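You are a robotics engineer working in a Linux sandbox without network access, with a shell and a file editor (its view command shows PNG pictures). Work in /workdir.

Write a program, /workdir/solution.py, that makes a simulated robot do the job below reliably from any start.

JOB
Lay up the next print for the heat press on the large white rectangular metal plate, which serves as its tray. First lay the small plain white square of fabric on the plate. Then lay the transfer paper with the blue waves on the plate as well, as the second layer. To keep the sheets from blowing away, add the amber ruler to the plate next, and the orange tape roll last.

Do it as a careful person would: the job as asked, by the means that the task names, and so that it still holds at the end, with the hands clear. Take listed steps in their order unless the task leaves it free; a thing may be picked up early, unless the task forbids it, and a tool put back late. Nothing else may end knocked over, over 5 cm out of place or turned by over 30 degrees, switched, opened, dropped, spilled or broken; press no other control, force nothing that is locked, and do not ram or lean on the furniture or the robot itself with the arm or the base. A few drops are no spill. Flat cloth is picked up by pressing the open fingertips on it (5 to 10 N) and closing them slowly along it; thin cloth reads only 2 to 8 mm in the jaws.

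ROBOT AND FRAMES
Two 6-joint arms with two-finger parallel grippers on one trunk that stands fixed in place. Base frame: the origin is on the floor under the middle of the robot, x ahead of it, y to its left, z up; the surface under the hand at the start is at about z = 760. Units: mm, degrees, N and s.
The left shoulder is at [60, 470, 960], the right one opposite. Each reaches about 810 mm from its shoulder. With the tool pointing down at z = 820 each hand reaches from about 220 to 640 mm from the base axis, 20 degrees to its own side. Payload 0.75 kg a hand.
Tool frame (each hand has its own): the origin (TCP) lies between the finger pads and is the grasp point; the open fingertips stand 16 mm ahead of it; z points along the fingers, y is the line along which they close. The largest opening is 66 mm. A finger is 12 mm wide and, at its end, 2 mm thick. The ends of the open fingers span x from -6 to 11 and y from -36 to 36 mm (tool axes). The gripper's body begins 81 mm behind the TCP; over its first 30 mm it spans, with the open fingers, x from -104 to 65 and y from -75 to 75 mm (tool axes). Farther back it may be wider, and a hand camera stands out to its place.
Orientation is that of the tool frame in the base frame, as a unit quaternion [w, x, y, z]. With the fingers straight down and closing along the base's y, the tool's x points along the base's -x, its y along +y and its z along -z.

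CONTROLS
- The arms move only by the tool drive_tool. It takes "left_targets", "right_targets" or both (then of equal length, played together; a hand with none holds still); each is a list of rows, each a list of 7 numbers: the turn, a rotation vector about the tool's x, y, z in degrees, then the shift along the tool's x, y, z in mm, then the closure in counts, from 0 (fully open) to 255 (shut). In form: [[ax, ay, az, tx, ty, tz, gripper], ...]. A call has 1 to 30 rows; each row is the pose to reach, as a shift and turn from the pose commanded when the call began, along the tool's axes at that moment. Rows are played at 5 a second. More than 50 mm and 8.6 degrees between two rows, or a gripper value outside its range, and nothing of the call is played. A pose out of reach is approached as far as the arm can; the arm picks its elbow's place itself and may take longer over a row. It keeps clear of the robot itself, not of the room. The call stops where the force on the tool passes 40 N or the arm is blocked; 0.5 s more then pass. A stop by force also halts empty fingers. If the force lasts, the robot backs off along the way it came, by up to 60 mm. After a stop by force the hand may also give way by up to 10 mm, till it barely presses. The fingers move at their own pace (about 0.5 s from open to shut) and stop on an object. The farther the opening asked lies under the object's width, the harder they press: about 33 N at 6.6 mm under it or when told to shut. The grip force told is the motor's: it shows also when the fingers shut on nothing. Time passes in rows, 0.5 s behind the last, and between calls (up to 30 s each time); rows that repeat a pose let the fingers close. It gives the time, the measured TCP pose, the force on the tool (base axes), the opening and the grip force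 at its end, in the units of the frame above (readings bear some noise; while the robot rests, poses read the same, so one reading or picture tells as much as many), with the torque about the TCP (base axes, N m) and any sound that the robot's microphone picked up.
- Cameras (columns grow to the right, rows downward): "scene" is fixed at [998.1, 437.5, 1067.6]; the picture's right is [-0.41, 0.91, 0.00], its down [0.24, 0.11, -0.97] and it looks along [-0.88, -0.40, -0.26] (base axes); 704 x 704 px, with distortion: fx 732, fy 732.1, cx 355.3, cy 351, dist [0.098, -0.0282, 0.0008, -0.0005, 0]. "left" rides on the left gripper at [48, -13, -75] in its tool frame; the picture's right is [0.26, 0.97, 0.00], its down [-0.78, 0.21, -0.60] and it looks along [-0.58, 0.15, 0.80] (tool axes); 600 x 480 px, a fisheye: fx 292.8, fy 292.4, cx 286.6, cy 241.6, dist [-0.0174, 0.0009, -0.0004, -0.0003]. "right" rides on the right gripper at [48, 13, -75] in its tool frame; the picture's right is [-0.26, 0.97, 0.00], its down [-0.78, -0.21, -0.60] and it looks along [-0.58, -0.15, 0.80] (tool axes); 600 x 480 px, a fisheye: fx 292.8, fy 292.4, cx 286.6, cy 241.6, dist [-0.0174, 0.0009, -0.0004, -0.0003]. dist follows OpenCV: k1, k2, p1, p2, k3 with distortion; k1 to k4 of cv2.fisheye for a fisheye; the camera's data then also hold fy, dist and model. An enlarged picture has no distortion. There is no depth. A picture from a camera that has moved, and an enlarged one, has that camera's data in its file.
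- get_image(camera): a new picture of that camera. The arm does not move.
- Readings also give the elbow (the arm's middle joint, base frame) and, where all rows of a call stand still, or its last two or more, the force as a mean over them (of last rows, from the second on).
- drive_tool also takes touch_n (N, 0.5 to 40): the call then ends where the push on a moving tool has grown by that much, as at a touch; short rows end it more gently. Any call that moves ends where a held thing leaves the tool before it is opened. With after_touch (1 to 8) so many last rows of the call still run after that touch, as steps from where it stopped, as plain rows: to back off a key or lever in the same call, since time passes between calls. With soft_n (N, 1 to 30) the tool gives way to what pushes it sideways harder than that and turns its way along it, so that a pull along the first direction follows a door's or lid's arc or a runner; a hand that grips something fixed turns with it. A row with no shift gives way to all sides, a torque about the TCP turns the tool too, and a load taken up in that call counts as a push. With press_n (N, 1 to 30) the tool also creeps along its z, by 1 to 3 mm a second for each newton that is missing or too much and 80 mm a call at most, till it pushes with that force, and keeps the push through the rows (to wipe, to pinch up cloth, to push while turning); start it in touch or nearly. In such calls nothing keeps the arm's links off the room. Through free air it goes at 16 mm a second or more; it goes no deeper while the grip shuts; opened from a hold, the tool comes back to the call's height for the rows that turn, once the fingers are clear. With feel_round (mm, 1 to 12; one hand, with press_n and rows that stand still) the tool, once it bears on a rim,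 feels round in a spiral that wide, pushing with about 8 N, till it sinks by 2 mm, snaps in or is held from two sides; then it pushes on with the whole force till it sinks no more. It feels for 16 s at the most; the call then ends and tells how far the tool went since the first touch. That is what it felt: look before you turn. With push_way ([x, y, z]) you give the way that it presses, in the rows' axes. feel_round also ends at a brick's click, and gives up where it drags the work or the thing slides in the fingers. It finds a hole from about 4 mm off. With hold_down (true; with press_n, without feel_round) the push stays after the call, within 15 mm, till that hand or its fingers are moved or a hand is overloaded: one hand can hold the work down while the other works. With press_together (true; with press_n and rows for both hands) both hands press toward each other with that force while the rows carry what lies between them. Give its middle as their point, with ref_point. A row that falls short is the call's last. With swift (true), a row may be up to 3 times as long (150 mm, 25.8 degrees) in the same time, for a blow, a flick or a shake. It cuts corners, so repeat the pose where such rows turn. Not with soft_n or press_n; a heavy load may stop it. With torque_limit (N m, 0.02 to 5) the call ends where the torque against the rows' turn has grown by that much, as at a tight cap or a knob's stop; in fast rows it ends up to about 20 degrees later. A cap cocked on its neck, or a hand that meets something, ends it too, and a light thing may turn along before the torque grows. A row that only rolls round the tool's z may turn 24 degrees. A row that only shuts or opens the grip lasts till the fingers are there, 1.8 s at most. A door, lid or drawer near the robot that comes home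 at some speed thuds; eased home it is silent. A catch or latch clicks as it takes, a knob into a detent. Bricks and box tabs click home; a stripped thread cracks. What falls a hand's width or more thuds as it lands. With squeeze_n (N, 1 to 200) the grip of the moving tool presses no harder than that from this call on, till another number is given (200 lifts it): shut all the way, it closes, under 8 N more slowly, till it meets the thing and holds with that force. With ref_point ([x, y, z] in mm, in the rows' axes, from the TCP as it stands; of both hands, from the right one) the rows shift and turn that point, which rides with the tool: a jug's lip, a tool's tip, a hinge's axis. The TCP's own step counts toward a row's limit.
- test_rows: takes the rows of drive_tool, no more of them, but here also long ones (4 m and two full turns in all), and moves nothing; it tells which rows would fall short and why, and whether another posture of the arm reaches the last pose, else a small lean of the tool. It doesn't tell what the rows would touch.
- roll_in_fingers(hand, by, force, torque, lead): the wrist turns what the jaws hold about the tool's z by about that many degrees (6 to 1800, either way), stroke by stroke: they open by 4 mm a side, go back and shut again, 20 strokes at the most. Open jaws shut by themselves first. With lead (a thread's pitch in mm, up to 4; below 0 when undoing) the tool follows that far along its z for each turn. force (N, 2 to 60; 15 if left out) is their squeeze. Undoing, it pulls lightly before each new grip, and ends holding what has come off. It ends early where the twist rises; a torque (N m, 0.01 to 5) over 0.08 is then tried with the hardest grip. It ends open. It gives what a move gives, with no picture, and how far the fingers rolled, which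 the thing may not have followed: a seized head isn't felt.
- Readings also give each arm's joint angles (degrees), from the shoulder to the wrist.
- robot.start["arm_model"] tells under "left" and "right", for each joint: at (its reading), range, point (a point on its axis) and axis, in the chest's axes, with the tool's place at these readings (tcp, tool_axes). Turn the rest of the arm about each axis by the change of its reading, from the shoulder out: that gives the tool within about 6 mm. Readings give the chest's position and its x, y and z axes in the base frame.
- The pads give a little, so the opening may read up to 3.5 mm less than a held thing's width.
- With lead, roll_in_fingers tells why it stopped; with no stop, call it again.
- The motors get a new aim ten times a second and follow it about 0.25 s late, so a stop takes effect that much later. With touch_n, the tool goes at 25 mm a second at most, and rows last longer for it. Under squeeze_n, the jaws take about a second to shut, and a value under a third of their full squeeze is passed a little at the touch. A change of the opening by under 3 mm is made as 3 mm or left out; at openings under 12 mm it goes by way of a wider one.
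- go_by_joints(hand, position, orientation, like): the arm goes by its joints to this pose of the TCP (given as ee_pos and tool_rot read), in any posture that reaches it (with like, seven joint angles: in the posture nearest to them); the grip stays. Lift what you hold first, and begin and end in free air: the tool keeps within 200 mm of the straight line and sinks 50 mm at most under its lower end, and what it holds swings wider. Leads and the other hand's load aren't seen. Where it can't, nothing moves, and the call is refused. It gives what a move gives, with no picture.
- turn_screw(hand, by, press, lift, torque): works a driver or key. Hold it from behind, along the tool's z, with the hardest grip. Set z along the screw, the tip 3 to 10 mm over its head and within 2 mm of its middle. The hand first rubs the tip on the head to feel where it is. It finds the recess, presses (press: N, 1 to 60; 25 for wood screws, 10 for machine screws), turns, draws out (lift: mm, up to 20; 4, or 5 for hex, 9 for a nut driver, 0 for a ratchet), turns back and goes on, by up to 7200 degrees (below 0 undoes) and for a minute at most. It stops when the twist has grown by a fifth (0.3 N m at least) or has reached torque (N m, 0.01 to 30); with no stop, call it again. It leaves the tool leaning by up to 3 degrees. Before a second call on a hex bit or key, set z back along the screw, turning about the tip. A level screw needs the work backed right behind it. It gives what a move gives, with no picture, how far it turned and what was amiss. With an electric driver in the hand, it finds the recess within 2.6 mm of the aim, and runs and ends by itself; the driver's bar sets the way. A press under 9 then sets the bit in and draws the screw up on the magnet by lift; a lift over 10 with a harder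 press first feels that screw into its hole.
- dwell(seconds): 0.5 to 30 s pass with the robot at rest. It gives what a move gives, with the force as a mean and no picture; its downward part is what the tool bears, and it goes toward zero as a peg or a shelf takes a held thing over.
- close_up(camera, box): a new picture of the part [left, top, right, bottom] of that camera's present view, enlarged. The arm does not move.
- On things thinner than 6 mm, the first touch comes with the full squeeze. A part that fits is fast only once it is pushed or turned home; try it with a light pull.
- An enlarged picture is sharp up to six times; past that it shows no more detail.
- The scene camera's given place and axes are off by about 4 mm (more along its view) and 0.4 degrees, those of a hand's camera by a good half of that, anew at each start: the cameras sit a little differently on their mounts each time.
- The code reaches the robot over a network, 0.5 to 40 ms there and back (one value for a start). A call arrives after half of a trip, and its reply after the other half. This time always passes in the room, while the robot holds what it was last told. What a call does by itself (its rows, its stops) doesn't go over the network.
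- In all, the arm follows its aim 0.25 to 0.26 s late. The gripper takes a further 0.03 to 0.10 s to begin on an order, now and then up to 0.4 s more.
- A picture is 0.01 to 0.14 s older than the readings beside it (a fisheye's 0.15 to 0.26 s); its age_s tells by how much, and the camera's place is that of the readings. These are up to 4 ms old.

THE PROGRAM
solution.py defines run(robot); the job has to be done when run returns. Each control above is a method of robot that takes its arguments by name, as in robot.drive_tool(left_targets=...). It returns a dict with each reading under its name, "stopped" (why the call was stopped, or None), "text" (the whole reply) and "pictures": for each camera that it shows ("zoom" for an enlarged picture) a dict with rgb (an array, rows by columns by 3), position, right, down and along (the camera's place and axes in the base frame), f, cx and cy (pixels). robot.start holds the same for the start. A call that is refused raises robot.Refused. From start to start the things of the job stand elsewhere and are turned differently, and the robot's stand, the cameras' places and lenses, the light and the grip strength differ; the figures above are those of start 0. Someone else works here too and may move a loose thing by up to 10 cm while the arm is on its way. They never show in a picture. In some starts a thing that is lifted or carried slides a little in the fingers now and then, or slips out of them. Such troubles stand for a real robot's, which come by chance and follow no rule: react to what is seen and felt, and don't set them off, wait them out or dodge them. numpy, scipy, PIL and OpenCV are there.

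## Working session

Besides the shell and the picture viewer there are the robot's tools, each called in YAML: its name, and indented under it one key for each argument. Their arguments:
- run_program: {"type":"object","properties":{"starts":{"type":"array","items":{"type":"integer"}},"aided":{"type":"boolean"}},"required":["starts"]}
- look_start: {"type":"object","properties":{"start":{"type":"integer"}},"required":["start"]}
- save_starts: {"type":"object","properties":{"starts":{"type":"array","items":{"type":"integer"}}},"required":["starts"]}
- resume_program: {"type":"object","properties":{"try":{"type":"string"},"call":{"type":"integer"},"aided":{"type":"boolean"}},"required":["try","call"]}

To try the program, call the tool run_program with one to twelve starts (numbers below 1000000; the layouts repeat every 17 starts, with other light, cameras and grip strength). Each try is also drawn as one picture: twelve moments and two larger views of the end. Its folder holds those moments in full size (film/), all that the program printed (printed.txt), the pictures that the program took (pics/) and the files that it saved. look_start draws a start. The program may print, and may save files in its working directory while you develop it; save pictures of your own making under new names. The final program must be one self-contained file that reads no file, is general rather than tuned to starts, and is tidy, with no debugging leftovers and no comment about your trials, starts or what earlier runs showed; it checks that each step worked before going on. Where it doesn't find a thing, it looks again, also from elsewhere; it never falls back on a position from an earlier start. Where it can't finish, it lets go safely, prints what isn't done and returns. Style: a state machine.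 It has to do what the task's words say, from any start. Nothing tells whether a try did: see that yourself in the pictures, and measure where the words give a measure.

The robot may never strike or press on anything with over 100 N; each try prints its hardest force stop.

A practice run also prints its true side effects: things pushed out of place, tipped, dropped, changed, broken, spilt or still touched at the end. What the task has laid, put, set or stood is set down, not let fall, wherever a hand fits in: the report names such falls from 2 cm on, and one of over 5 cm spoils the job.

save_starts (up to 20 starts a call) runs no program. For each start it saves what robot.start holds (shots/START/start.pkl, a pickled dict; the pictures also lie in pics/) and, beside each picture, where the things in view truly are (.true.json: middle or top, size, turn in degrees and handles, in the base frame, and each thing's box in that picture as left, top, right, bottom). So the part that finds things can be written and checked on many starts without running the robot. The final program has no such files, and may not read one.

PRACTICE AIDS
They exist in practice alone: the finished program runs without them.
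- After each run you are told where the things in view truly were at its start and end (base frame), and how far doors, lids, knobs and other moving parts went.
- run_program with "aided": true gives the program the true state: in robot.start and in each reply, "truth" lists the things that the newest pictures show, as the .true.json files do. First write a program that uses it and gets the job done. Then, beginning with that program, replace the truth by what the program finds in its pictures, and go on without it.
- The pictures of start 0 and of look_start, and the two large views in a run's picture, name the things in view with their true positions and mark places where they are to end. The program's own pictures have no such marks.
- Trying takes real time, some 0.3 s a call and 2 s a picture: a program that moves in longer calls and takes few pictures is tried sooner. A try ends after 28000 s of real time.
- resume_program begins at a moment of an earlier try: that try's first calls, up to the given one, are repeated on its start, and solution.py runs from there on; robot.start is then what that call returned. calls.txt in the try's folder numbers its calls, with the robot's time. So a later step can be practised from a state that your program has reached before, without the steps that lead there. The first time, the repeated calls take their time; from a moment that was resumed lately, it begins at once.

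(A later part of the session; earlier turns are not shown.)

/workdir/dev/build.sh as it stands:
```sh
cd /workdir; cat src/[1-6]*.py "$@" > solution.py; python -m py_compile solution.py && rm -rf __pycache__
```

run_program:
  starts: [306,307,308,309,310,311,312,313,314,315,316,317]
  aided: false

```text
start 306: the program ran to its end; ended at 235 s after 119 calls; force stops 0; side effects: none; picture: runs/025_start306/film.png
truly, at the start (base frame, mm): blank fabric patch middle [440.0, -140.0, 761.0], its own corners [[397.0, -98.0, 761.0], [403.0, -188.0, 761.0], [483.0, -182.0, 761.0], [477.0, -92.0, 761.0]], 100% lying open; blank photo plate middle [339.0, 118.0, 761.0], turned 104.0 degrees; wave transfer middle [320.0, -140.0, 760.0], its own corners [[275.0, -86.0, 760.0], [266.0, -186.0, 760.0], [365.0, -194.0, 760.0], [374.0, -95.0, 760.0]], 100% lying open; amber ruler middle [454.0, 289.0, 761.0], turned 92.0 degrees; heat tape roll middle [335.0, 309.0, 766.0], turned -4.0 degrees; flower transfer middle [570.0, 420.0, 760.0], its own corners [[515.0, 464.0, 760.0], [526.0, 365.0, 760.0], [625.0, 375.0, 760.0], [615.0, 475.0, 760.0]], 100% lying open; lint roller middle [523.0, 204.0, 786.0], turned -86.0 degrees; sticky roll middle [526.0, 150.0, 786.0], turned to 0.0 degrees (shut 0.0, open 360.0)
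truly, at the end (base frame, mm): blank fabric patch middle [339.0, 117.0, 762.0], its own corners [[292.0, 154.0, 762.0], [308.0, 66.0, 763.0], [386.0, 80.0, 762.0], [370.0, 168.0, 762.0]], 100% lying open; blank photo plate middle [339.0, 118.0, 761.0], turned 104.0 degrees; wave transfer middle [332.0, 123.0, 764.0], its own corners [[306.0, 62.0, 761.0], [394.0, 93.0, 761.0], [361.0, 187.0, 763.0], [268.0, 150.0, 763.0]], 100% lying open; amber ruler middle [331.0, 138.0, 765.0], turned -166.0 degrees; heat tape roll middle [341.0, 107.0, 775.0], turned -29.0 degrees; flower transfer middle [570.0, 420.0, 760.0], its own corners [[515.0, 464.0, 760.0], [526.0, 365.0, 760.0], [625.0, 375.0, 760.0], [615.0, 475.0, 760.0]], 100% lying open; lint roller middle [523.0, 204.0, 786.0], turned -86.0 degrees; sticky roll middle [526.0, 150.0, 786.0], turned to 0.0 degrees (shut 0.0, open 360.0)
truly, parts that move: sticky roll turns from 0 (shut) to 360 (open) degrees: 0 at the start, 0 to 0 on the way, 0 at the end
The print is laid up.

start 307: the program ran to its end; ended at 219 s after 111 calls; force stops 0; side effects: none; picture: runs/025_start307/film.png
truly, at the start (base frame, mm): blank fabric patch middle [490.0, -40.0, 761.0], its own corners [[447.0, 2.0, 761.0], [453.0, -88.0, 761.0], [533.0, -82.0, 761.0], [527.0, 8.0, 761.0]], 100% lying open; blank photo plate middle [401.0, 129.0, 761.0], turned 114.0 degrees; wave transfer middle [370.0, -40.0, 760.0], its own corners [[325.0, 14.0, 760.0], [316.0, -86.0, 760.0], [415.0, -94.0, 760.0], [424.0, 5.0, 760.0]], 100% lying open; amber ruler middle [435.0, 509.0, 761.0], turned -166.0 degrees; heat tape roll middle [356.0, 376.0, 766.0], turned -86.0 degrees; sticky roll middle [576.0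, 268.0, 786.0], turned to 0.0 degrees (shut 0.0, open 360.0); lint roller middle [573.0, 322.0, 786.0], turned -86.0 degrees; flower transfer middle [620.0, 520.0, 760.0], its own corners [[565.0, 564.0, 760.0], [576.0, 465.0, 760.0], [675.0, 475.0, 760.0], [665.0, 575.0, 760.0]], 100% lying open
truly, at the end (base frame, mm): blank fabric patch middle [396.0, 135.0, 762.0], its own corners [[417.0, 191.0, 762.0], [338.0, 150.0, 762.0], [374.0, 79.0, 762.0], [454.0, 121.0, 762.0]], 100% lying open; blank photo plate middle [401.0, 129.0, 761.0], turned 114.0 degrees; wave transfer middle [394.0, 125.0, 765.0], its own corners [[372.0, 71.0, 768.0], [458.0, 109.0, 761.0], [407.0, 193.0, 762.0], [328.0, 132.0, 761.0]], 90% lying open; amber ruler middle [388.0, 155.0, 765.0], turned -153.0 degrees; heat tape roll middle [404.0, 119.0, 776.0], turned -122.0 degrees; lint roller middle [573.0, 322.0, 786.0], turned -86.0 degrees; flower transfer middle [620.0, 520.0, 760.0], its own corners [[565.0, 564.0, 760.0], [576.0, 465.0, 760.0], [675.0, 475.0, 760.0], [665.0, 575.0, 760.0]], 100% lying open; sticky roll middle [576.0, 268.0, 786.0], turned to 0.0 degrees (shut 0.0, open 360.0)
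truly, parts that move: sticky roll turns from 0 (shut) to 360 (open) degrees: 0 at the start, 0 to 0 on the way, 0 at the end
The print is laid up.

start 308: the program ran to its end; ended at 229 s after 119 calls; force stops 0; side effects: none; picture: runs/025_start308/film.png
truly, at the start (base frame, mm): blank fabric patch middle [490.0, -90.0, 761.0], its own corners [[447.0, -48.0, 761.0], [453.0, -138.0, 761.0], [533.0, -132.0, 761.0], [527.0, -42.0, 761.0]], 100% lying open; blank photo plate middle [512.0, 50.0, 761.0], turned -90.0 degrees; wave transfer middle [370.0, -90.0, 760.0], its own corners [[325.0, -36.0, 760.0], [316.0, -135.0, 760.0], [415.0, -144.0, 760.0], [424.0, -45.0, 760.0]], 100% lying open; amber ruler middle [582.0, 220.0, 761.0], turned -90.0 degrees; heat tape roll middle [489.0, 180.0, 766.0], turned 37.0 degrees; lint roller middle [685.0, 110.0, 786.0], turned -86.0 degrees; sticky roll middle [688.0, 56.0, 786.0], turned to 0.0 degrees (shut 0.0, open 360.0); flower transfer middle [620.0, 470.0, 760.0], its own corners [[565.0, 514.0, 760.0], [576.0, 415.0, 760.0], [675.0, 426.0, 760.0], [664.0, 525.0, 760.0]], 100% lying open
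truly, at the end (base frame, mm): blank fabric patch middle [513.0, 53.0, 762.0], its own corners [[540.0, 106.0, 762.0], [457.0, 74.0, 762.0], [486.0, -1.0, 762.0], [569.0, 32.0, 762.0]], 100% lying open; blank photo plate middle [512.0, 50.0, 761.0], turned -90.0 degrees; wave transfer middle [511.0, 52.0, 764.0], its own corners [[465.0, 2.0, 761.0], [558.0, 3.0, 761.0], [560.0, 102.0, 763.0], [460.0, 100.0, 763.0]], 100% lying open; amber ruler middle [511.0, 73.0, 764.0], turned 0.0 degrees; heat tape roll middle [511.0, 39.0, 775.0], turned 0.0 degrees; flower transfer middle [620.0, 470.0, 760.0], its own corners [[565.0, 514.0, 760.0], [576.0, 415.0, 760.0], [675.0, 426.0, 760.0], [664.0, 525.0, 760.0]], 100% lying open
truly, parts that move: sticky roll turns from 0 (shut) to 360 (open) degrees: 0 at the start, 0 to 0 on the way, 0 at the end
The print is laid up.

start 309: the program ran to its end; ended at 223 s after 111 calls; force stops 0; side effects: none; picture: runs/025_start309/film.png
truly, at the start (base frame, mm): blank fabric patch middle [490.0, -40.0, 761.0], its own corners [[447.0, 2.0, 761.0], [453.0, -88.0, 761.0], [533.0, -82.0, 761.0], [527.0, 8.0, 761.0]], 100% lying open; blank photo plate middle [346.0, 215.0, 761.0], turned -11.0 degrees; wave transfer middle [370.0, -40.0, 760.0], its own corners [[325.0, 14.0, 760.0], [316.0, -86.0, 760.0], [415.0, -94.0, 760.0], [424.0, 5.0, 760.0]], 100% lying open; amber ruler middle [438.0, 559.0, 761.0], turned -124.0 degrees; heat tape roll middle [332.0, 423.0, 766.0], turned -46.0 degrees; lint roller middle [573.0, 329.0, 786.0], turned -86.0 degrees; sticky roll middle [576.0, 275.0, 786.0], turned to 0.0 degrees (shut 0.0, open 360.0); flower transfer middle [620.0, 520.0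, 760.0], its own corners [[565.0, 564.0, 760.0], [576.0, 465.0, 760.0], [675.0, 475.0, 760.0], [665.0, 575.0, 760.0]], 100% lying open
truly, at the end (base frame, mm): blank fabric patch middle [350.0, 211.0, 762.0], its own corners [[320.0, 262.0, 762.0], [302.0, 175.0, 762.0], [380.0, 158.0, 762.0], [398.0, 246.0, 762.0]], 100% lying open; blank photo plate middle [346.0, 215.0, 761.0], turned -11.0 degrees; wave transfer middle [345.0, 215.0, 764.0], its own corners [[300.0, 264.0, 761.0], [291.0, 175.0, 761.0], [389.0, 160.0, 763.0], [398.0, 259.0, 763.0]], 100% lying open; amber ruler middle [370.0, 209.0, 765.0], turned 78.0 degrees; heat tape roll middle [334.0, 217.0, 776.0], turned -46.0 degrees; lint roller middle [573.0, 329.0, 786.0], turned -86.0 degrees; flower transfer middle [620.0, 520.0, 760.0], its own corners [[565.0, 564.0, 760.0], [576.0, 465.0, 760.0], [675.0, 475.0, 760.0], [665.0, 575.0, 760.0]], 100% lying open; sticky roll middle [576.0, 275.0, 786.0], turned to 0.0 degrees (shut 0.0, open 360.0)
truly, parts that move: sticky roll turns from 0 (shut) to 360 (open) degrees: 0 at the start, 0 to 0 on the way, 0 at the end
The print is laid up.

start 310: the program ran to its end; ended at 206 s after 110 calls; force stops 0; side effects: none; picture: runs/025_start310/film.png
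truly, at the start (base frame, mm): blank fabric patch middle [440.0, -140.0, 761.0], its own corners [[397.0, -98.0, 761.0], [403.0, -188.0, 761.0], [483.0, -182.0, 761.0], [477.0, -92.0, 761.0]], 100% lying open; blank photo plate middle [339.0, 19.0, 761.0], turned 121.0 degrees; wave transfer middle [320.0, -140.0, 760.0], its own corners [[275.0, -86.0, 760.0], [266.0, -186.0, 760.0], [365.0, -194.0, 760.0], [374.0, -95.0, 760.0]], 100% lying open; amber ruler middle [416.0, 234.0, 761.0], turned -151.0 degrees; heat tape roll middle [255.0, 268.0, 766.0], turned 37.0 degrees; lint roller middle [523.0, 106.0, 786.0], turned -86.0 degrees; sticky roll middle [526.0, 52.0, 786.0], turned to 0.0 degrees (shut 0.0, open 360.0); flower transfer middle [570.0, 420.0, 760.0], its own corners [[515.0, 464.0, 760.0], [526.0, 365.0, 760.0], [625.0, 375.0, 760.0], [615.0, 475.0, 760.0]], 100% lying open
truly, at the end (base frame, mm): blank fabric patch middle [343.0, 26.0, 762.0], its own corners [[285.0, 40.0, 762.0], [336.0, -34.0, 762.0], [401.0, 12.0, 762.0], [349.0, 86.0, 762.0]], 100% lying open; blank photo plate middle [339.0, 19.0, 761.0], turned 121.0 degrees; wave transfer middle [340.0, 20.0, 764.0], its own corners [[356.0, 88.0, 763.0], [272.0, 34.0, 763.0], [328.0, -46.0, 761.0], [405.0, 3.0, 761.0]], 100% lying open; amber ruler middle [324.0, 38.0, 764.0], turned 32.0 degrees; heat tape roll middle [346.0, 9.0, 775.0], turned 2.0 degrees; flower transfer middle [570.0, 420.0, 760.0], its own corners [[515.0, 464.0, 760.0], [526.0, 365.0, 760.0], [625.0, 375.0, 760.0], [615.0, 475.0, 760.0]], 100% lying open; lint roller middle [523.0, 106.0, 786.0], turned -86.0 degrees
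truly, parts that move: sticky roll turns from 0 (shut) to 360 (open) degrees: 0 at the start, 0 to 0 on the way, 0 at the end
The print is laid up.

start 311: the program ran to its end; ended at 214 s after 115 calls; force stops 0; side effects: none; picture: runs/025_start311/film.png
truly, at the start (base frame, mm): blank fabric patch middle [490.0, -40.0, 761.0], its own corners [[447.0, 2.0, 761.0], [453.0, -88.0, 761.0], [533.0, -82.0, 761.0], [527.0, 8.0, 761.0]], 100% lying open; blank photo plate middle [389.0, 114.0, 761.0], turned 83.0 degrees; wave transfer middle [370.0, -40.0, 760.0], its own corners [[325.0, 14.0, 760.0], [316.0, -85.0, 760.0], [415.0, -94.0, 760.0], [424.0, 5.0, 760.0]], 100% lying open; amber ruler middle [440.0, 492.0, 761.0], turned -42.0 degrees; heat tape roll middle [395.0, 283.0, 766.0], turned -12.0 degrees; lint roller middle [573.0, 247.0, 786.0], turned -86.0 degrees; sticky roll middle [576.0, 193.0, 786.0], turned to 0.0 degrees (shut 0.0, open 360.0); flower transfer middle [620.0, 520.0, 760.0], its own corners [[565.0, 564.0, 760.0], [576.0, 465.0, 760.0], [675.0, 476.0, 760.0], [664.0, 575.0, 760.0]], 100% lying open
truly, at the end (base frame, mm): blank fabric patch middle [386.0, 111.0, 762.0], its own corners [[352.0, 62.0, 762.0], [439.0, 82.0, 762.0], [421.0, 159.0, 762.0], [334.0, 140.0, 762.0]], 100% lying open; blank photo plate middle [389.0, 114.0, 761.0], turned 83.0 degrees; wave transfer middle [385.0, 116.0, 765.0], its own corners [[350.0, 172.0, 778.0], [327.0, 77.0, 763.0], [425.0, 59.0, 762.0], [438.0, 157.0, 761.0]], 100% lying open; amber ruler middle [382.0, 92.0, 765.0], turned -9.0 degrees; heat tape roll middle [387.0, 130.0, 775.0], turned -80.0 degrees; flower transfer middle [620.0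, 520.0, 760.0], its own corners [[565.0, 564.0, 760.0], [576.0, 465.0, 760.0], [675.0, 476.0, 760.0], [664.0, 575.0, 760.0]], 100% lying open; lint roller middle [573.0, 247.0, 786.0], turned -86.0 degrees; sticky roll middle [576.0, 193.0, 786.0], turned to 0.0 degrees (shut 0.0, open 360.0)
truly, parts that move: sticky roll turns from 0 (shut) to 360 (open) degrees: 0 at the start, 0 to 0 on the way, 0 at the end
The print is laid up.

start 312: the program ran to its end; ended at 211 s after 113 calls; force stops 0; side effects: none; picture: runs/025_start312/film.png
truly, at the start (base frame, mm): blank fabric patch middle [490.0, -40.0, 761.0], its own corners [[447.0, 2.0, 761.0], [453.0, -88.0, 761.0], [533.0, -82.0, 761.0], [527.0, 8.0, 761.0]], 100% lying open; blank photo plate middle [367.0, 104.0, 761.0], turned 72.0 degrees; wave transfer middle [370.0, -40.0, 760.0], its own corners [[325.0, 14.0, 760.0], [316.0, -86.0, 760.0], [415.0, -94.0, 760.0], [424.0, 5.0, 760.0]], 100% lying open; amber ruler middle [498.0, 255.0, 761.0], turned -80.0 degrees; heat tape roll middle [351.0, 292.0, 766.0], turned 173.0 degrees; sticky roll middle [619.0, 106.0, 786.0], turned to 0.0 degrees (shut 0.0, open 360.0); lint roller middle [616.0, 160.0, 786.0], turned -86.0 degrees
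truly, at the end (base frame, mm): blank fabric patch middle [375.0, 108.0, 762.0], its own corners [[320.0, 88.0, 762.0], [403.0, 55.0, 764.0], [431.0, 129.0, 762.0], [347.0, 160.0, 762.0]], 100% lying open; blank photo plate middle [367.0, 104.0, 761.0], turned 72.0 degrees; wave transfer middle [363.0, 105.0, 765.0], its own corners [[316.0, 62.0, 761.0], [394.0, 48.0, 761.0], [420.0, 142.0, 765.0], [322.0, 159.0, 762.0]], 94% lying open; amber ruler middle [373.0, 127.0, 766.0], turned -18.0 degrees; heat tape roll middle [362.0, 91.0, 776.0], turned 101.0 degrees; flower transfer middle [620.0, 520.0, 760.0], its own corners [[565.0, 564.0, 760.0], [576.0, 465.0, 760.0], [675.0, 475.0, 760.0], [665.0, 575.0, 760.0]], 100% lying open
truly, parts that move: sticky roll turns from 0 (shut) to 360 (open) degrees: 0 at the start, 0 to 0 on the way, 0 at the end
The print is laid up.

start 313: the program ran to its end; ended at 225 s after 124 calls; force stops 0; side effects: none; picture: runs/025_start313/film.png
truly, at the start (base frame, mm): blank fabric patch middle [440.0, -40.0, 761.0], its own corners [[397.0, 2.0, 761.0], [403.0, -88.0, 761.0], [483.0, -82.0, 761.0], [477.0, 8.0, 761.0]], 100% lying open; blank photo plate middle [385.0, 150.0, 761.0], turned 74.0 degrees; wave transfer middle [320.0, -40.0, 760.0], its own corners [[275.0, 14.0, 760.0], [266.0, -85.0, 760.0], [365.0, -94.0, 760.0], [374.0, 5.0, 760.0]], 100% lying open; amber ruler middle [437.0, 456.0, 761.0], turned -33.0 degrees; heat tape roll middle [254.0, 387.0, 766.0], turned -177.0 degrees; lint roller middle [523.0, 225.0, 786.0], turned -86.0 degrees; flower transfer middle [570.0, 520.0, 760.0], its own corners [[515.0, 564.0, 760.0], [526.0, 465.0, 760.0], [625.0,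 476.0, 760.0], [614.0, 575.0, 760.0]], 100% lying open; sticky roll middle [526.0, 171.0, 786.0], turned to 0.0 degrees (shut 0.0, open 360.0)
truly, at the end (base frame, mm): blank fabric patch middle [389.0, 154.0, 762.0], its own corners [[337.0, 126.0, 762.0], [423.0, 104.0, 764.0], [442.0, 182.0, 762.0], [355.0, 203.0, 762.0]], 100% lying open; blank photo plate middle [385.0, 150.0, 761.0], turned 74.0 degrees; wave transfer middle [386.0, 152.0, 764.0], its own corners [[328.0, 116.0, 761.0], [414.0, 91.0, 761.0], [447.0, 185.0, 763.0], [351.0, 212.0, 763.0]], 100% lying open; amber ruler middle [388.0, 175.0, 765.0], turned -16.0 degrees; heat tape roll middle [382.0, 138.0, 774.0], turned 64.0 degrees; flower transfer middle [570.0, 520.0, 760.0], its own corners [[515.0, 564.0, 760.0], [526.0, 465.0, 760.0], [625.0, 476.0, 760.0], [614.0, 575.0, 760.0]], 100% lying open; lint roller middle [523.0, 225.0, 786.0], turned -86.0 degrees; sticky roll middle [526.0, 171.0, 786.0], turned to 0.0 degrees (shut 0.0, open 360.0)
truly, parts that move: sticky roll turns from 0 (shut) to 360 (open) degrees: 0 at the start, 0 to 0 on the way, 0 at the end
The print is laid up.

start 314: the program ran to its end; ended at 223 s after 114 calls; force stops 0; side effects: none; picture: runs/025_start314/film.png
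truly, at the start (base frame, mm): blank fabric patch middle [440.0, -90.0, 761.0], its own corners [[397.0, -48.0, 761.0], [403.0, -138.0, 761.0], [483.0, -132.0, 761.0], [477.0, -42.0, 761.0]], 100% lying open; blank photo plate middle [431.0, 50.0, 761.0], turned -90.0 degrees; wave transfer middle [320.0, -90.0, 760.0], its own corners [[275.0, -36.0, 760.0], [266.0, -136.0, 760.0], [365.0, -144.0, 760.0], [374.0, -45.0, 760.0]], 100% lying open; amber ruler middle [501.0, 220.0, 761.0], turned -90.0 degrees; heat tape roll middle [362.0, 201.0, 766.0], turned 175.0 degrees; lint roller middle [604.0, 110.0, 786.0], turned -86.0 degrees; sticky roll middle [607.0, 56.0, 786.0], turned to 0.0 degrees (shut 0.0, open 360.0); flower transfer middle [570.0, 470.0, 760.0], its own corners [[515.0, 514.0, 760.0], [526.0, 415.0, 760.0], [625.0, 425.0, 760.0], [615.0, 525.0, 760.0]], 100% lying open
truly, at the end (base frame, mm): blank fabric patch middle [435.0, 49.0, 762.0], its own corners [[474.0, 95.0, 762.0], [386.0, 83.0, 762.0], [396.0, 4.0, 762.0], [485.0, 15.0, 762.0]], 100% lying open; blank photo plate middle [431.0, 50.0, 761.0], turned -90.0 degrees; wave transfer middle [426.0, 48.0, 764.0], its own corners [[382.0, -5.0, 761.0], [473.0, 0.0, 761.0], [473.0, 100.0, 762.0], [373.0, 94.0, 761.0]], 100% lying open; amber ruler middle [434.0, 74.0, 765.0], turned 1.0 degrees; heat tape roll middle [432.0, 37.0, 774.0], turned 140.0 degrees; flower transfer middle [570.0, 470.0, 760.0], its own corners [[515.0, 514.0, 760.0], [526.0, 415.0, 760.0], [625.0, 425.0, 760.0], [615.0, 525.0, 760.0]], 100% lying open
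truly, parts that move: sticky roll turns from 0 (shut) to 360 (open) degrees: 0 at the start, 0 to 0 on the way, 0 at the end
The print is laid up.

start 315: the program ran to its end; ended at 218 s after 113 calls; force stops 0; side effects: none; picture: runs/025_start315/film.png
truly, at the start (base frame, mm): blank fabric patch middle [440.0, -90.0, 761.0], its own corners [[397.0, -48.0, 761.0], [403.0, -138.0, 761.0], [483.0, -132.0, 761.0], [477.0, -42.0, 761.0]], 100% lying open; blank photo plate middle [439.0, 51.0, 761.0], turned 81.0 degrees; wave transfer middle [320.0, -90.0, 760.0], its own corners [[275.0, -36.0, 760.0], [266.0, -135.0, 760.0], [365.0, -144.0, 760.0], [374.0, -45.0, 760.0]], 100% lying open; amber ruler middle [425.0, 323.0, 761.0], turned 21.0 degrees; heat tape roll middle [249.0, 213.0, 766.0], turned 136.0 degrees; sticky roll middle [589.0, 56.0, 786.0], turned to 0.0 degrees (shut 0.0, open 360.0); lint roller middle [586.0, 110.0, 786.0], turned -86.0 degrees; flower transfer middle [570.0, 470.0, 760.0], its own corners [[515.0, 514.0, 760.0], [526.0, 415.0, 760.0], [625.0, 426.0, 760.0], [614.0, 525.0, 760.0]], 100% lying open
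truly, at the end (base frame, mm): blank fabric patch middle [441.0, 57.0, 762.0], its own corners [[444.0, 115.0, 762.0], [386.0, 46.0, 765.0], [417.0, 22.0, 762.0], [493.0, 53.0, 762.0]], 88% lying open; blank photo plate middle [439.0, 51.0, 761.0], turned 81.0 degrees; wave transfer middle [439.0, 53.0, 765.0], its own corners [[393.0, 4.0, 766.0], [487.0, 5.0, 762.0], [488.0, 103.0, 763.0], [388.0, 101.0, 762.0]], 98% lying open; amber ruler middle [439.0, 65.0, 765.0], turned -9.0 degrees; heat tape roll middle [438.0, 38.0, 776.0], turned 46.0 degrees; flower transfer middle [570.0, 470.0, 760.0], its own corners [[515.0, 514.0, 760.0], [526.0, 415.0, 760.0], [625.0, 426.0, 760.0], [614.0, 525.0, 760.0]], 100% lying open
truly, parts that move: sticky roll turns from 0 (shut) to 360 (open) degrees: 0 at the start, 0 to 0 on the way, 0 at the end
The print is laid up.

start 316: the program ran to its end; ended at 85 s after 43 calls; force stops 0; side effects: none; picture: runs/025_start316/film.png
truly, at the start (base frame, mm): blank fabric patch middle [490.0, -90.0, 761.0], its own corners [[447.0, -48.0, 761.0], [453.0, -138.0, 761.0], [533.0, -132.0, 761.0], [527.0, -42.0, 761.0]], 100% lying open; blank photo plate middle [447.0, 50.0, 761.0], turned -90.0 degrees; wave transfer middle [370.0, -90.0, 760.0], its own corners [[325.0, -36.0, 760.0], [316.0, -136.0, 760.0], [415.0, -144.0, 760.0], [424.0, -45.0, 760.0]], 100% lying open; amber ruler middle [468.0, 295.0, 761.0], turned -19.0 degrees; heat tape roll middle [437.0, 181.0, 766.0], turned -81.0 degrees; lint roller middle [620.0, 110.0, 786.0], turned -86.0 degrees; sticky roll middle [623.0, 56.0, 786.0], turned to 0.0 degrees (shut 0.0, open 360.0); flower transfer middle [620.0, 470.0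, 760.0], its own corners [[565.0, 514.0, 760.0], [576.0, 415.0, 760.0], [675.0, 425.0, 760.0], [665.0, 525.0, 760.0]], 100% lying open
truly, at the end (base frame, mm): blank fabric patch middle [490.0, -90.0, 761.0], its own corners [[447.0, -48.0, 761.0], [453.0, -138.0, 761.0], [533.0, -132.0, 761.0], [527.0, -42.0, 761.0]], 100% lying open; blank photo plate middle [447.0, 50.0, 761.0], turned -90.0 degrees; wave transfer middle [370.0, -90.0, 760.0], its own corners [[325.0, -36.0, 760.0], [316.0, -136.0, 760.0], [415.0, -144.0, 760.0], [424.0, -45.0, 760.0]], 100% lying open; amber ruler middle [468.0, 295.0, 761.0], turned -19.0 degrees; heat tape roll middle [437.0, 181.0, 766.0], turned -81.0 degrees; flower transfer middle [620.0, 470.0, 760.0], its own corners [[565.0, 514.0, 760.0], [576.0, 415.0, 760.0], [675.0, 425.0, 760.0], [665.0, 525.0, 760.0]], 100% lying open
truly, parts that move: sticky roll turns from 0 (shut) to 360 (open) degrees: 0 at the start, 0 to 0 on the way, 0 at the end
Not done: fabric square, wave transfer, ruler, tape roll

start 317: the program ran to its end; ended at 242 s after 116 calls; force stops 0; side effects: none; picture: runs/025_start317/film.png
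truly, at the start (base frame, mm): blank fabric patch middle [440.0, -140.0, 761.0], its own corners [[397.0, -98.0, 761.0], [403.0, -188.0, 761.0], [483.0, -182.0, 761.0], [477.0, -92.0, 761.0]], 100% lying open; blank photo plate middle [426.0, 43.0, 761.0], turned 89.0 degrees; wave transfer middle [320.0, -140.0, 760.0], its own corners [[275.0, -86.0, 760.0], [266.0, -186.0, 760.0], [365.0, -194.0, 760.0], [374.0, -95.0, 760.0]], 100% lying open; amber ruler middle [442.0, 324.0, 761.0], turned -143.0 degrees; heat tape roll middle [287.0, 267.0, 766.0], turned -113.0 degrees; lint roller middle [523.0, 153.0, 786.0], turned -86.0 degrees; sticky roll middle [526.0, 99.0, 786.0], turned to 0.0 degrees (shut 0.0, open 360.0); flower transfer middle [570.0, 420.0, 760.0], its own corners [[515.0, 464.0, 760.0], [526.0, 365.0, 760.0], [625.0, 375.0, 760.0], [615.0, 475.0, 760.0]], 100% lying open
truly, at the end (base frame, mm): blank fabric patch middle [425.0, 44.0, 762.0], its own corners [[466.0, 88.0, 762.0], [377.0, 79.0, 763.0], [384.0, 0.0, 762.0], [473.0, 8.0, 762.0]], 100% lying open; blank photo plate middle [426.0, 43.0, 761.0], turned 89.0 degrees; wave transfer middle [428.0, 38.0, 764.0], its own corners [[468.0, 92.0, 761.0], [377.0, 82.0, 763.0], [385.0, -16.0, 762.0], [484.0, -3.0, 762.0]], 100% lying open; amber ruler middle [422.0, 20.0, 765.0], turned 180.0 degrees; heat tape roll middle [426.0, 55.0, 776.0], turned -150.0 degrees; flower transfer middle [570.0, 420.0, 760.0], its own corners [[515.0, 464.0, 760.0], [526.0, 365.0, 760.0], [625.0, 375.0, 760.0], [615.0, 475.0, 760.0]], 100% lying open; lint roller middle [523.0, 153.0, 786.0], turned -86.0 degrees
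truly, parts that move: sticky roll turns from 0 (shut) to 360 (open) degrees: 0 at the start, 0 to 0 on the way, 0 at the end
The print is laid up.
```

```bash
cd /workdir && ls runs/025_start316 runs/025_start316/pics; cut -c1-150 runs/025_start316/calls.txt; cat runs/025_start316/printed.txt; cat dev/rp.py; cat dev/wrap.py
```

```text
runs/025_start316:
calls.txt
film
film.png
pics
printed.txt
solution.py

runs/025_start316/pics:
000_left.json
000_left.png
000_right.json
000_right.png
000_scene.json
000_scene.png
004_left.json
004_left.png
007_left.json
007_left.png
011_right.json
011_right.png
012_scene.json
012_scene.png
016_right.json
016_right.png
017_scene.json
017_scene.png
019_right.json
019_right.png
020_scene.json
020_scene.png
022_right.json
022_right.png
023_scene.json
023_scene.png
025_right.json
025_right.png
026_scene.json
026_scene.png
028_right.json
028_right.png
029_scene.json
029_scene.png
031_right.json
031_right.png
032_scene.json
032_scene.png
034_right.json
034_right.png
035_scene.json
035_scene.png
037_right.json
037_right.png
038_scene.json
038_scene.png
040_right.json
040_right.png
041_scene.json
041_scene.png
043_right.json
043_right.png
044_scene.json
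044_scene.png
046_right.json
046_right.png
1 7.4 s drive_tool
2 10.1 s drive_tool
3 10.2 s get_image
4 13.7 s drive_tool
5 13.8 s get_image
6 19.9 s drive_tool
7 24.7 s drive_tool
8 24.7 s get_image
9 26.0 s get_image
10 29.9 s drive_tool
11 31.4 s drive_tool
12 31.4 s get_image
13 32.6 s get_image
14 36.2 s drive_tool
15 36.3 s get_image
16 37.3 s get_image
17 40.9 s drive_tool
18 40.9 s get_image
19 42.0 s get_image
20 45.6 s drive_tool
21 45.7 s get_image
22 46.8 s get_image
23 50.4 s drive_tool
24 50.4 s get_image
25 51.5 s get_image
26 55.1 s drive_tool
27 55.1 s get_image
28 56.2 s get_image
29 59.8 s drive_tool
30 59.8 s get_image
31 60.9 s get_image
32 64.4 s drive_tool
33 64.4 s get_image
34 65.5 s get_image
35 69.0 s drive_tool
36 69.0 s get_image
37 70.2 s get_image
38 73.8 s drive_tool
39 73.8 s get_image
40 75.0 s get_image
41 78.8 s drive_tool
42 78.8 s get_image
43 84.7 s drive_tool
Not done: fabric square, wave transfer, ruler, tape roll
# rp.py run:start:call  approximate replay of the looks up to a call; shows the clutter map
import sys,pickle,numpy as np,cv2
sys.path.insert(0,'.')
import solution as S
r,s,upto=sys.argv[1].split(':')
start,rec=pickle.load(open(f'runs/{r}_start{s}/log.pkl','rb'))
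class R: pass
ro=R(); ro.start=start; j=S.Job(ro); tb=j.table; ims=[]
def show(tag):
    im=np.zeros(tb.clutter.shape+(3,),np.uint8); im[...]=(tb.clutter*30+70)[...,None]; im[tb.clutter_distance<=0]=(0,0,255)
    for k in tb.known:
        for u in S.cell_of(S.to_base(k.outline()[0],tb.place(k))): cv2.circle(im,(int(u[0]),int(u[1])),0,(0,255,0),-1)
    cv2.putText(im,tag,(4,14),0,.45,(0,255,255)); ims.append(im)
tb.look("right","left","scene",pictures=start['pictures']); show('0')
for c,cam,rd,pic,tr in rec[3:]:
    if int(c[1:])>int(upto): break
    if rd: j.arms[cam].reading=rd
    tb.look(cam,pictures={cam:pic}); show(c)
cv2.imwrite('dev/m.png',np.hstack(ims[-6:]))
tb.known.discard(S.FABRIC)
for arm in j.arms.values():
    ps=[S.Plan(S.Errand.LAY,S.PAPER,arm,g,l,l) for g in j.planner.grips(S.Errand.LAY,S.PAPER) for l in range(0,41,5)]
    ps=sorted(ps,key=j.planner.pick_cost)[:6]
    for p in ps: print(arm.side,np.round(p.grip.taken),p.grip.yaw,p.pick_lean,round(j.planner.pick_cost(p),1),round(j.planner.best_berth(p)[0],1))


# ---- dev logging
import pickle, os, traceback
START=int(os.getcwd().split('start')[-1]) if 'start' in os.getcwd() else 0
NAMES={PLATE:'blank photo plate',FABRIC:'blank fabric patch',PAPER:'wave transfer',OTHER_PAPER:'flower transfer',RULER:'amber ruler',TAPE:'heat tape roll'}
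PAL=np.array([[60,0,90],[0,0,0],[255,255,255],[0,120,255],[255,80,200],[255,150,0]],np.uint8)
OUT=open('out.txt','w',buffering=1); TRUTH={}; REC=[]; CALLS=[0]; JOB=[None]; STATE=['']
def say(*a): print('%3d'%CALLS[0],*a,file=OUT)
def fmt(p): return '(%.1f %.1f h%.1f y%.1f l%.1f r%.2f)'%(p.x,p.y,p.height,p.yaw,p.lean,p.roll)
def tplace(k):
    t=TRUTH[NAMES[k]]
    if 'own_corners' in t:
        c=np.array(t['own_corners']); return np.r_[c.mean(0)[:2],bearing(c[1]-c[0]+c[2]-c[3])]
    return np.r_[t['centre'][:2],t['yaw']+(90 if k is PLATE else 0)]
def tdesc(k):
    if NAMES[k] not in TRUTH: return '?'
    t=TRUTH[NAMES[k]]; p=tplace(k); pl=tplace(PLATE) if NAMES[PLATE] in TRUTH else np.zeros(3); o=to_own(p[:2],pl)
    s='%s at %.0f %.0f y%.0f onplate %.0f %.0f y%.0f'%(k.name[:3],*p,*o,wrap(p[2]-pl[2],90))
    if 'own_corners' in t: s+=' open %.2f top %.0f cz %s'%(t['lies_open'],t['top_z']-760,[int(c[2]-760) for c in t['own_corners']])
    else: s+=' z %s tilt %s'%([int(z-760) for z in t['foot_top_z']],t.get('tilt'))
    return s
def short(k):
    s=tdesc(k); return s[:4]+s[s.find('onplate')+8:]
FOL=[]
_old=Arm.follow
def _follow(a,poses,**k):
    b,sl=a.angles,a.slack.copy(); goal=[]; inv=a.inverse
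    def spy(*x): r=inv(*x); goal.append(r-off); return r
    off=a.belief[a.side,'offsets'].copy(); a.inverse=spy
    r=_old(a,poses,**k); del a.inverse
    FOL.append(dict(call=CALLS[0],side=a.side,before=b,slack0=sl,goals=np.array(goal),after=a.angles,slack1=a.slack.copy(),stop=r,play=a.play(poses[-1].tcp),h=poses[-1].height,dh=a.pose.height-poses[-1].height,stretch=a.stretch(poses[-1])))
    return r
Arm.follow=_follow
class Proxy:
    def __init__(s,r):
        s.r=r; s.start=r.start; s.Refused=r.Refused; s.note(r.start)
    def note(s,rep):
        for t in rep.get('truth') or []: TRUTH[t['name']]=t
        return rep
    def __getattr__(s,n):
        def f(**k):
            CALLS[0]+=1; rep=s.note(getattr(s.r,n)(**k))
            if rep['stopped']: say('   STOP',rep['stopped'][:110])
            return rep
        return f
def hook(cls,name,after):
    old=getattr(cls,name)
    def new(self,*a,**k):
        r=old(self,*a,**k); after(self,r,*a,**k); return r
    setattr(cls,name,new)
def _mv(a,r,goal,**k):
    p=a.pose; say('   move',a.side[0],fmt(goal),'err %.1f %.1f h%.1f y%.1f r%.2f w%.1f'%(p.x-goal.x,p.y-goal.y,p.height-goal.height,wrap(p.yaw-goal.yaw),p.roll-goal.roll,a.width))
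def _pr(n): return lambda a,r,*x,**k: say('  ',n,np.round(x,1).tolist(),{q:round(v,2) for q,v in k.items()},fmt(a.pose),'w',a.width,'ff',a.read('finger_force'),'F',a.read('force'))
def _st(t,seen,v):
    camera,picture=v.name,v.picture; im=(picture['rgb']*.75+PAL[v.classes]*.25).astype(np.uint8)
    for k in t.known:
        for u in v.project(raised(to_base(k.outline()[0],t.place(k)),k.thickness)):
            if abs(u).max()<2000: cv2.circle(im,(int(round(u[0])),int(round(u[1]))),1,(0,255,0) if k in seen else (255,0,0),-1)
    cv2.imwrite('v%03d_%s.jpg'%(CALLS[0],camera),im[...,::-1])
    a=t.arms.get(camera); REC.append(('c%d'%CALLS[0],camera,{k:x for k,x in a.reading.items() if k not in('pictures','arm_model')} if a else None,picture,list(TRUTH.values())))
    say('   look',camera[0],' '.join('%s%s'%(k.name[:3],np.round(t.place(k)[:2]-tplace(k)[:2]).astype(int).tolist() if NAMES[k] in TRUTH else '') for k in seen),'| unk',[k.name[:3] for k in KINDS if k not in t.known],fmt(a.pose) if a else '')
    j=JOB[0]
    if j and j.task and TRUTH and a:
        if a.load:
            k=a.load; e=t.place(PLATE)[:2]-tplace(PLATE)[:2]; h=a.grip.place_held(a.pose)
            say('      H',tdesc(k),'| held err',np.round(h[:2]-e-tplace(k)[:2]).astype(int).tolist(),'y%.0f'%wrap(h[2]-tplace(k)[2],90),'grip',np.round(a.grip.held).tolist(),round(a.grip.yaw))
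        elif j.task.kind not in seen and j.task.kind not in t.laid and STATE[0]!='CHECK': say('      L',tdesc(j.task.kind))
hook(Arm,'move',_mv); hook(Arm,'press',_pr('press')); hook(Arm,'set_fingers',_pr('fingers')); hook(Arm,'note_touch',_pr('touch')); hook(Table,'study',_st)
for _s in State:
    if _s is not State.DONE:
        def _f(j,r,_s=_s):
            STATE[0]=r.name
            if _s is State.CHECK and TRUTH:
                k=j.task.kind; t=j.table
                say('      T',' | '.join(short(q) for q in LAYERS[:LAYERS.index(k)+1][-3:]),'=> sound',j.sound,'' if k in t.laid else 'known %s %s %dx%d'%(k in t.known,np.round(t.on_plate(k)).tolist(),t.shapes[k].length,t.shapes[k].width))
            p=j.task; say(_s.name,'->',r.name,'%s %s %s grip %s y%d o%d lean %d/%d berth %s tw %d/%d st %d/%d cost %.1f'%(p.errand.name,p.kind.name,p.arm.side,np.round(p.grip.taken).tolist(),p.grip.yaw,p.grip.opening,p.pick_lean,p.put_lean,np.round(p.berth).tolist(),p.arm.twist(p.pick(j.table)),p.arm.twist(p.put(j.table)),p.arm.stretch(p.pick(j.table)),p.arm.stretch(p.put(j.table)),j.planner.pick_cost(p)+j.planner.berth_cost(p)+j.planner.put_cost(p)) if r is State.APPROACH else '')
        hook(Job,_s.name.lower(),_f)
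def run(robot):
    px=Proxy(robot); JOB[0]=j=Job(px)
    try: j.run()
    except Exception: traceback.print_exc(file=OUT); raise
    finally:
        pickle.dump((dict(robot.start),REC),open('log.pkl','wb')); pickle.dump(FOL,open('fol.pkl','wb')); cv2.imwrite('clutter.png',(j.table.clutter*40+100).astype(np.uint8))
    if TRUTH:
        say('END',tdesc(PLATE)[:22],' | '.join(short(k) for k in LAYERS))
    for h in j.arms: say(h,np.round(j.table.belief[h,'offsets'],1),np.round(j.table.belief[h,'mount'],2))
```

View /workdir/runs/025_start316/film.png

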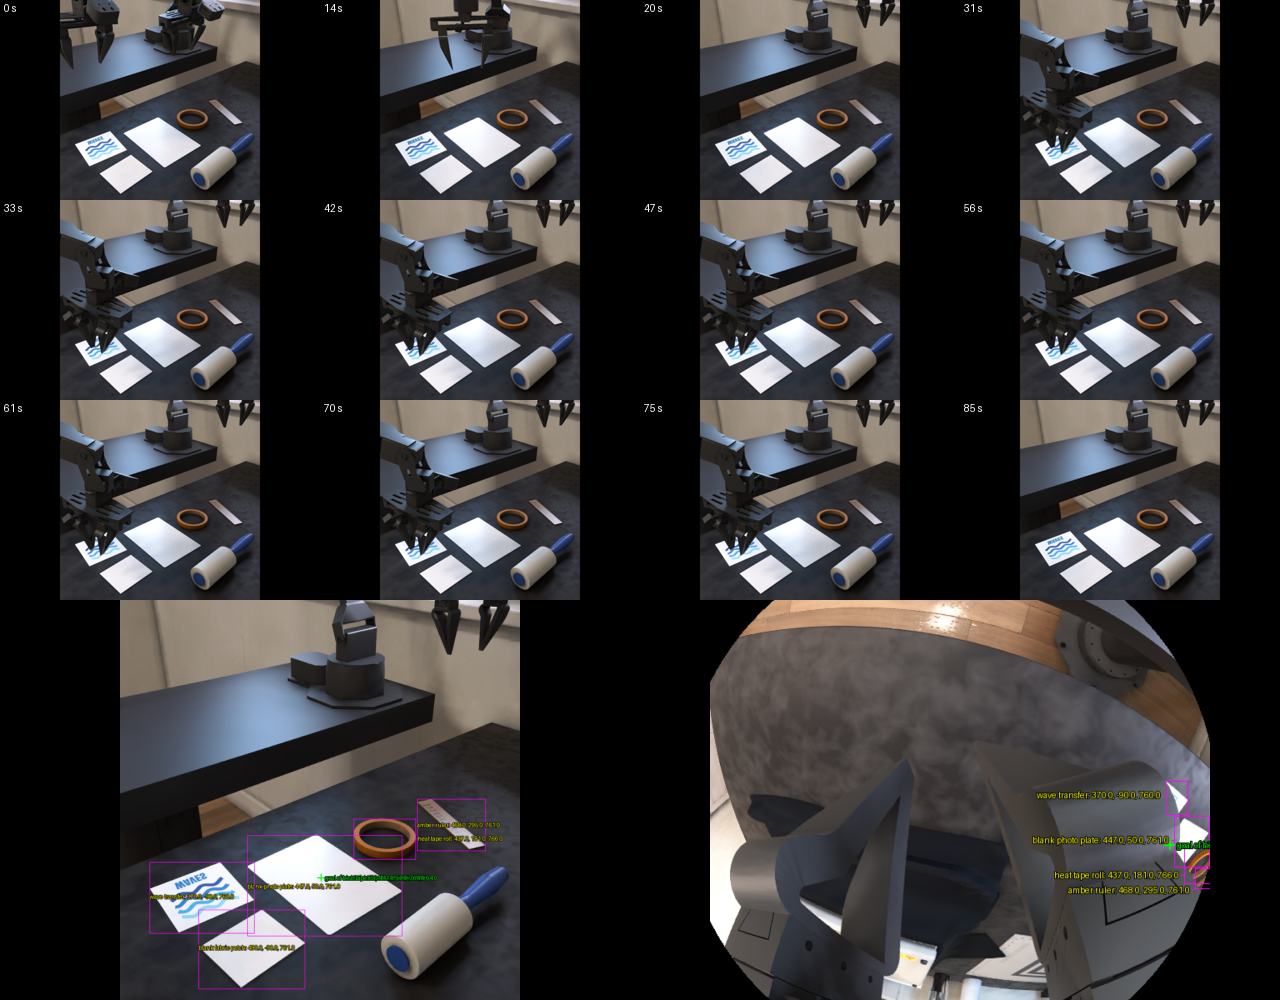

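```bash
cd /workdir && python - <<'E'
import cv2,numpy as np
d='runs/025_start316/pics/'
a=[cv2.imread(d+n) for n in ('011_right.png','016_right.png','019_right.png','007_left.png')]
cv2.imwrite('dev/m.png',np.vstack([np.hstack(a[:2]),np.hstack(a[2:])]))
E
cat runs/025_start316/pics/016_right.json
```

```text
{"position": [467.0, -183.0, 933.9], "right": [-0.9996, -0.015, 0.0237], "down": [0.002, 0.8019, 0.5975], "along": [-0.0279, 0.5973, -0.8015], "f": 292.8, "cx": 286.6, "cy": 241.6, "fy": 292.4, "dist": [-0.0174, 0.0009, -0.0004, -0.0003], "model": "fisheye", "age_s": 0.221}
```

View /workdir/dev/m.png

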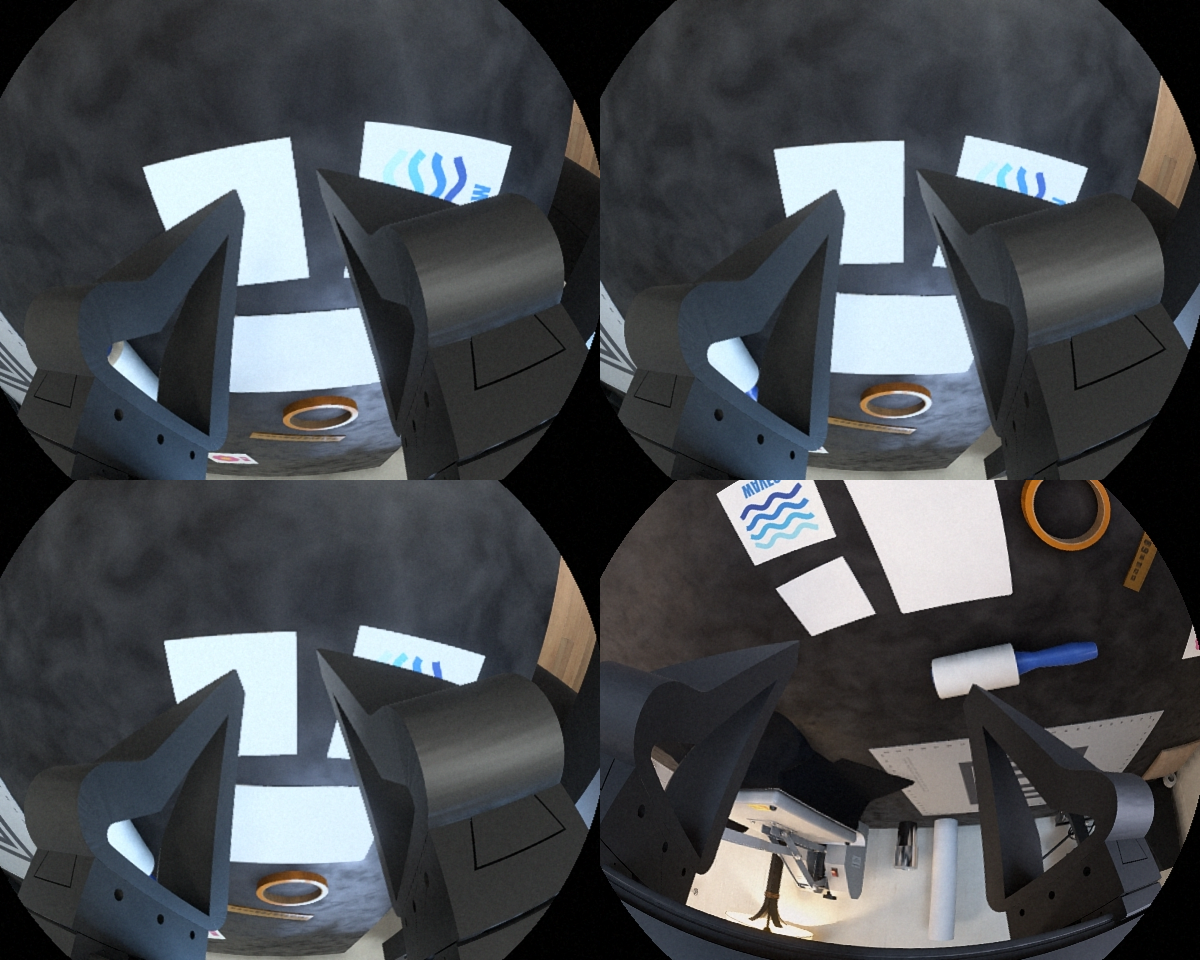

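```bash
cd /workdir && sh dev/build.sh dev/wrap.py
```

```text
(no output)
```

run_program:
  starts: [316]
  aided: true

```text
start 316: the program ran to its end; ended at 89 s after 43 calls; force stops 0; side effects: none; picture: runs/026_start316/film.png
truly, at the start (base frame, mm): blank fabric patch middle [490.0, -90.0, 761.0], its own corners [[447.0, -48.0, 761.0], [453.0, -138.0, 761.0], [533.0, -132.0, 761.0], [527.0, -42.0, 761.0]], 100% lying open; blank photo plate middle [447.0, 50.0, 761.0], turned -90.0 degrees; wave transfer middle [370.0, -90.0, 760.0], its own corners [[325.0, -36.0, 760.0], [316.0, -136.0, 760.0], [415.0, -144.0, 760.0], [424.0, -45.0, 760.0]], 100% lying open; amber ruler middle [468.0, 295.0, 761.0], turned -19.0 degrees; heat tape roll middle [437.0, 181.0, 766.0], turned -81.0 degrees; lint roller middle [620.0, 110.0, 786.0], turned -86.0 degrees; sticky roll middle [623.0, 56.0, 786.0], turned to 0.0 degrees (shut 0.0, open 360.0); flower transfer middle [620.0, 470.0, 760.0], its own corners [[565.0, 514.0, 760.0], [576.0, 415.0, 760.0], [675.0, 425.0, 760.0], [665.0, 525.0, 760.0]], 100% lying open
truly, at the end (base frame, mm): blank fabric patch middle [490.0, -90.0, 761.0], its own corners [[447.0, -48.0, 761.0], [453.0, -138.0, 761.0], [533.0, -132.0, 761.0], [527.0, -42.0, 761.0]], 100% lying open; blank photo plate middle [447.0, 50.0, 761.0], turned -90.0 degrees; wave transfer middle [370.0, -90.0, 760.0], its own corners [[325.0, -36.0, 760.0], [316.0, -136.0, 760.0], [415.0, -144.0, 760.0], [424.0, -45.0, 760.0]], 100% lying open; amber ruler middle [468.0, 295.0, 761.0], turned -19.0 degrees; heat tape roll middle [437.0, 181.0, 766.0], turned -81.0 degrees; flower transfer middle [620.0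, 470.0, 760.0], its own corners [[565.0, 514.0, 760.0], [576.0, 415.0, 760.0], [675.0, 425.0, 760.0], [665.0, 525.0, 760.0]], 100% lying open
truly, parts that move: sticky roll turns from 0 (shut) to 360 (open) degrees: 0 at the start, 0 to 0 on the way, 0 at the end
Not done: fabric square, wave transfer, ruler, tape roll
```

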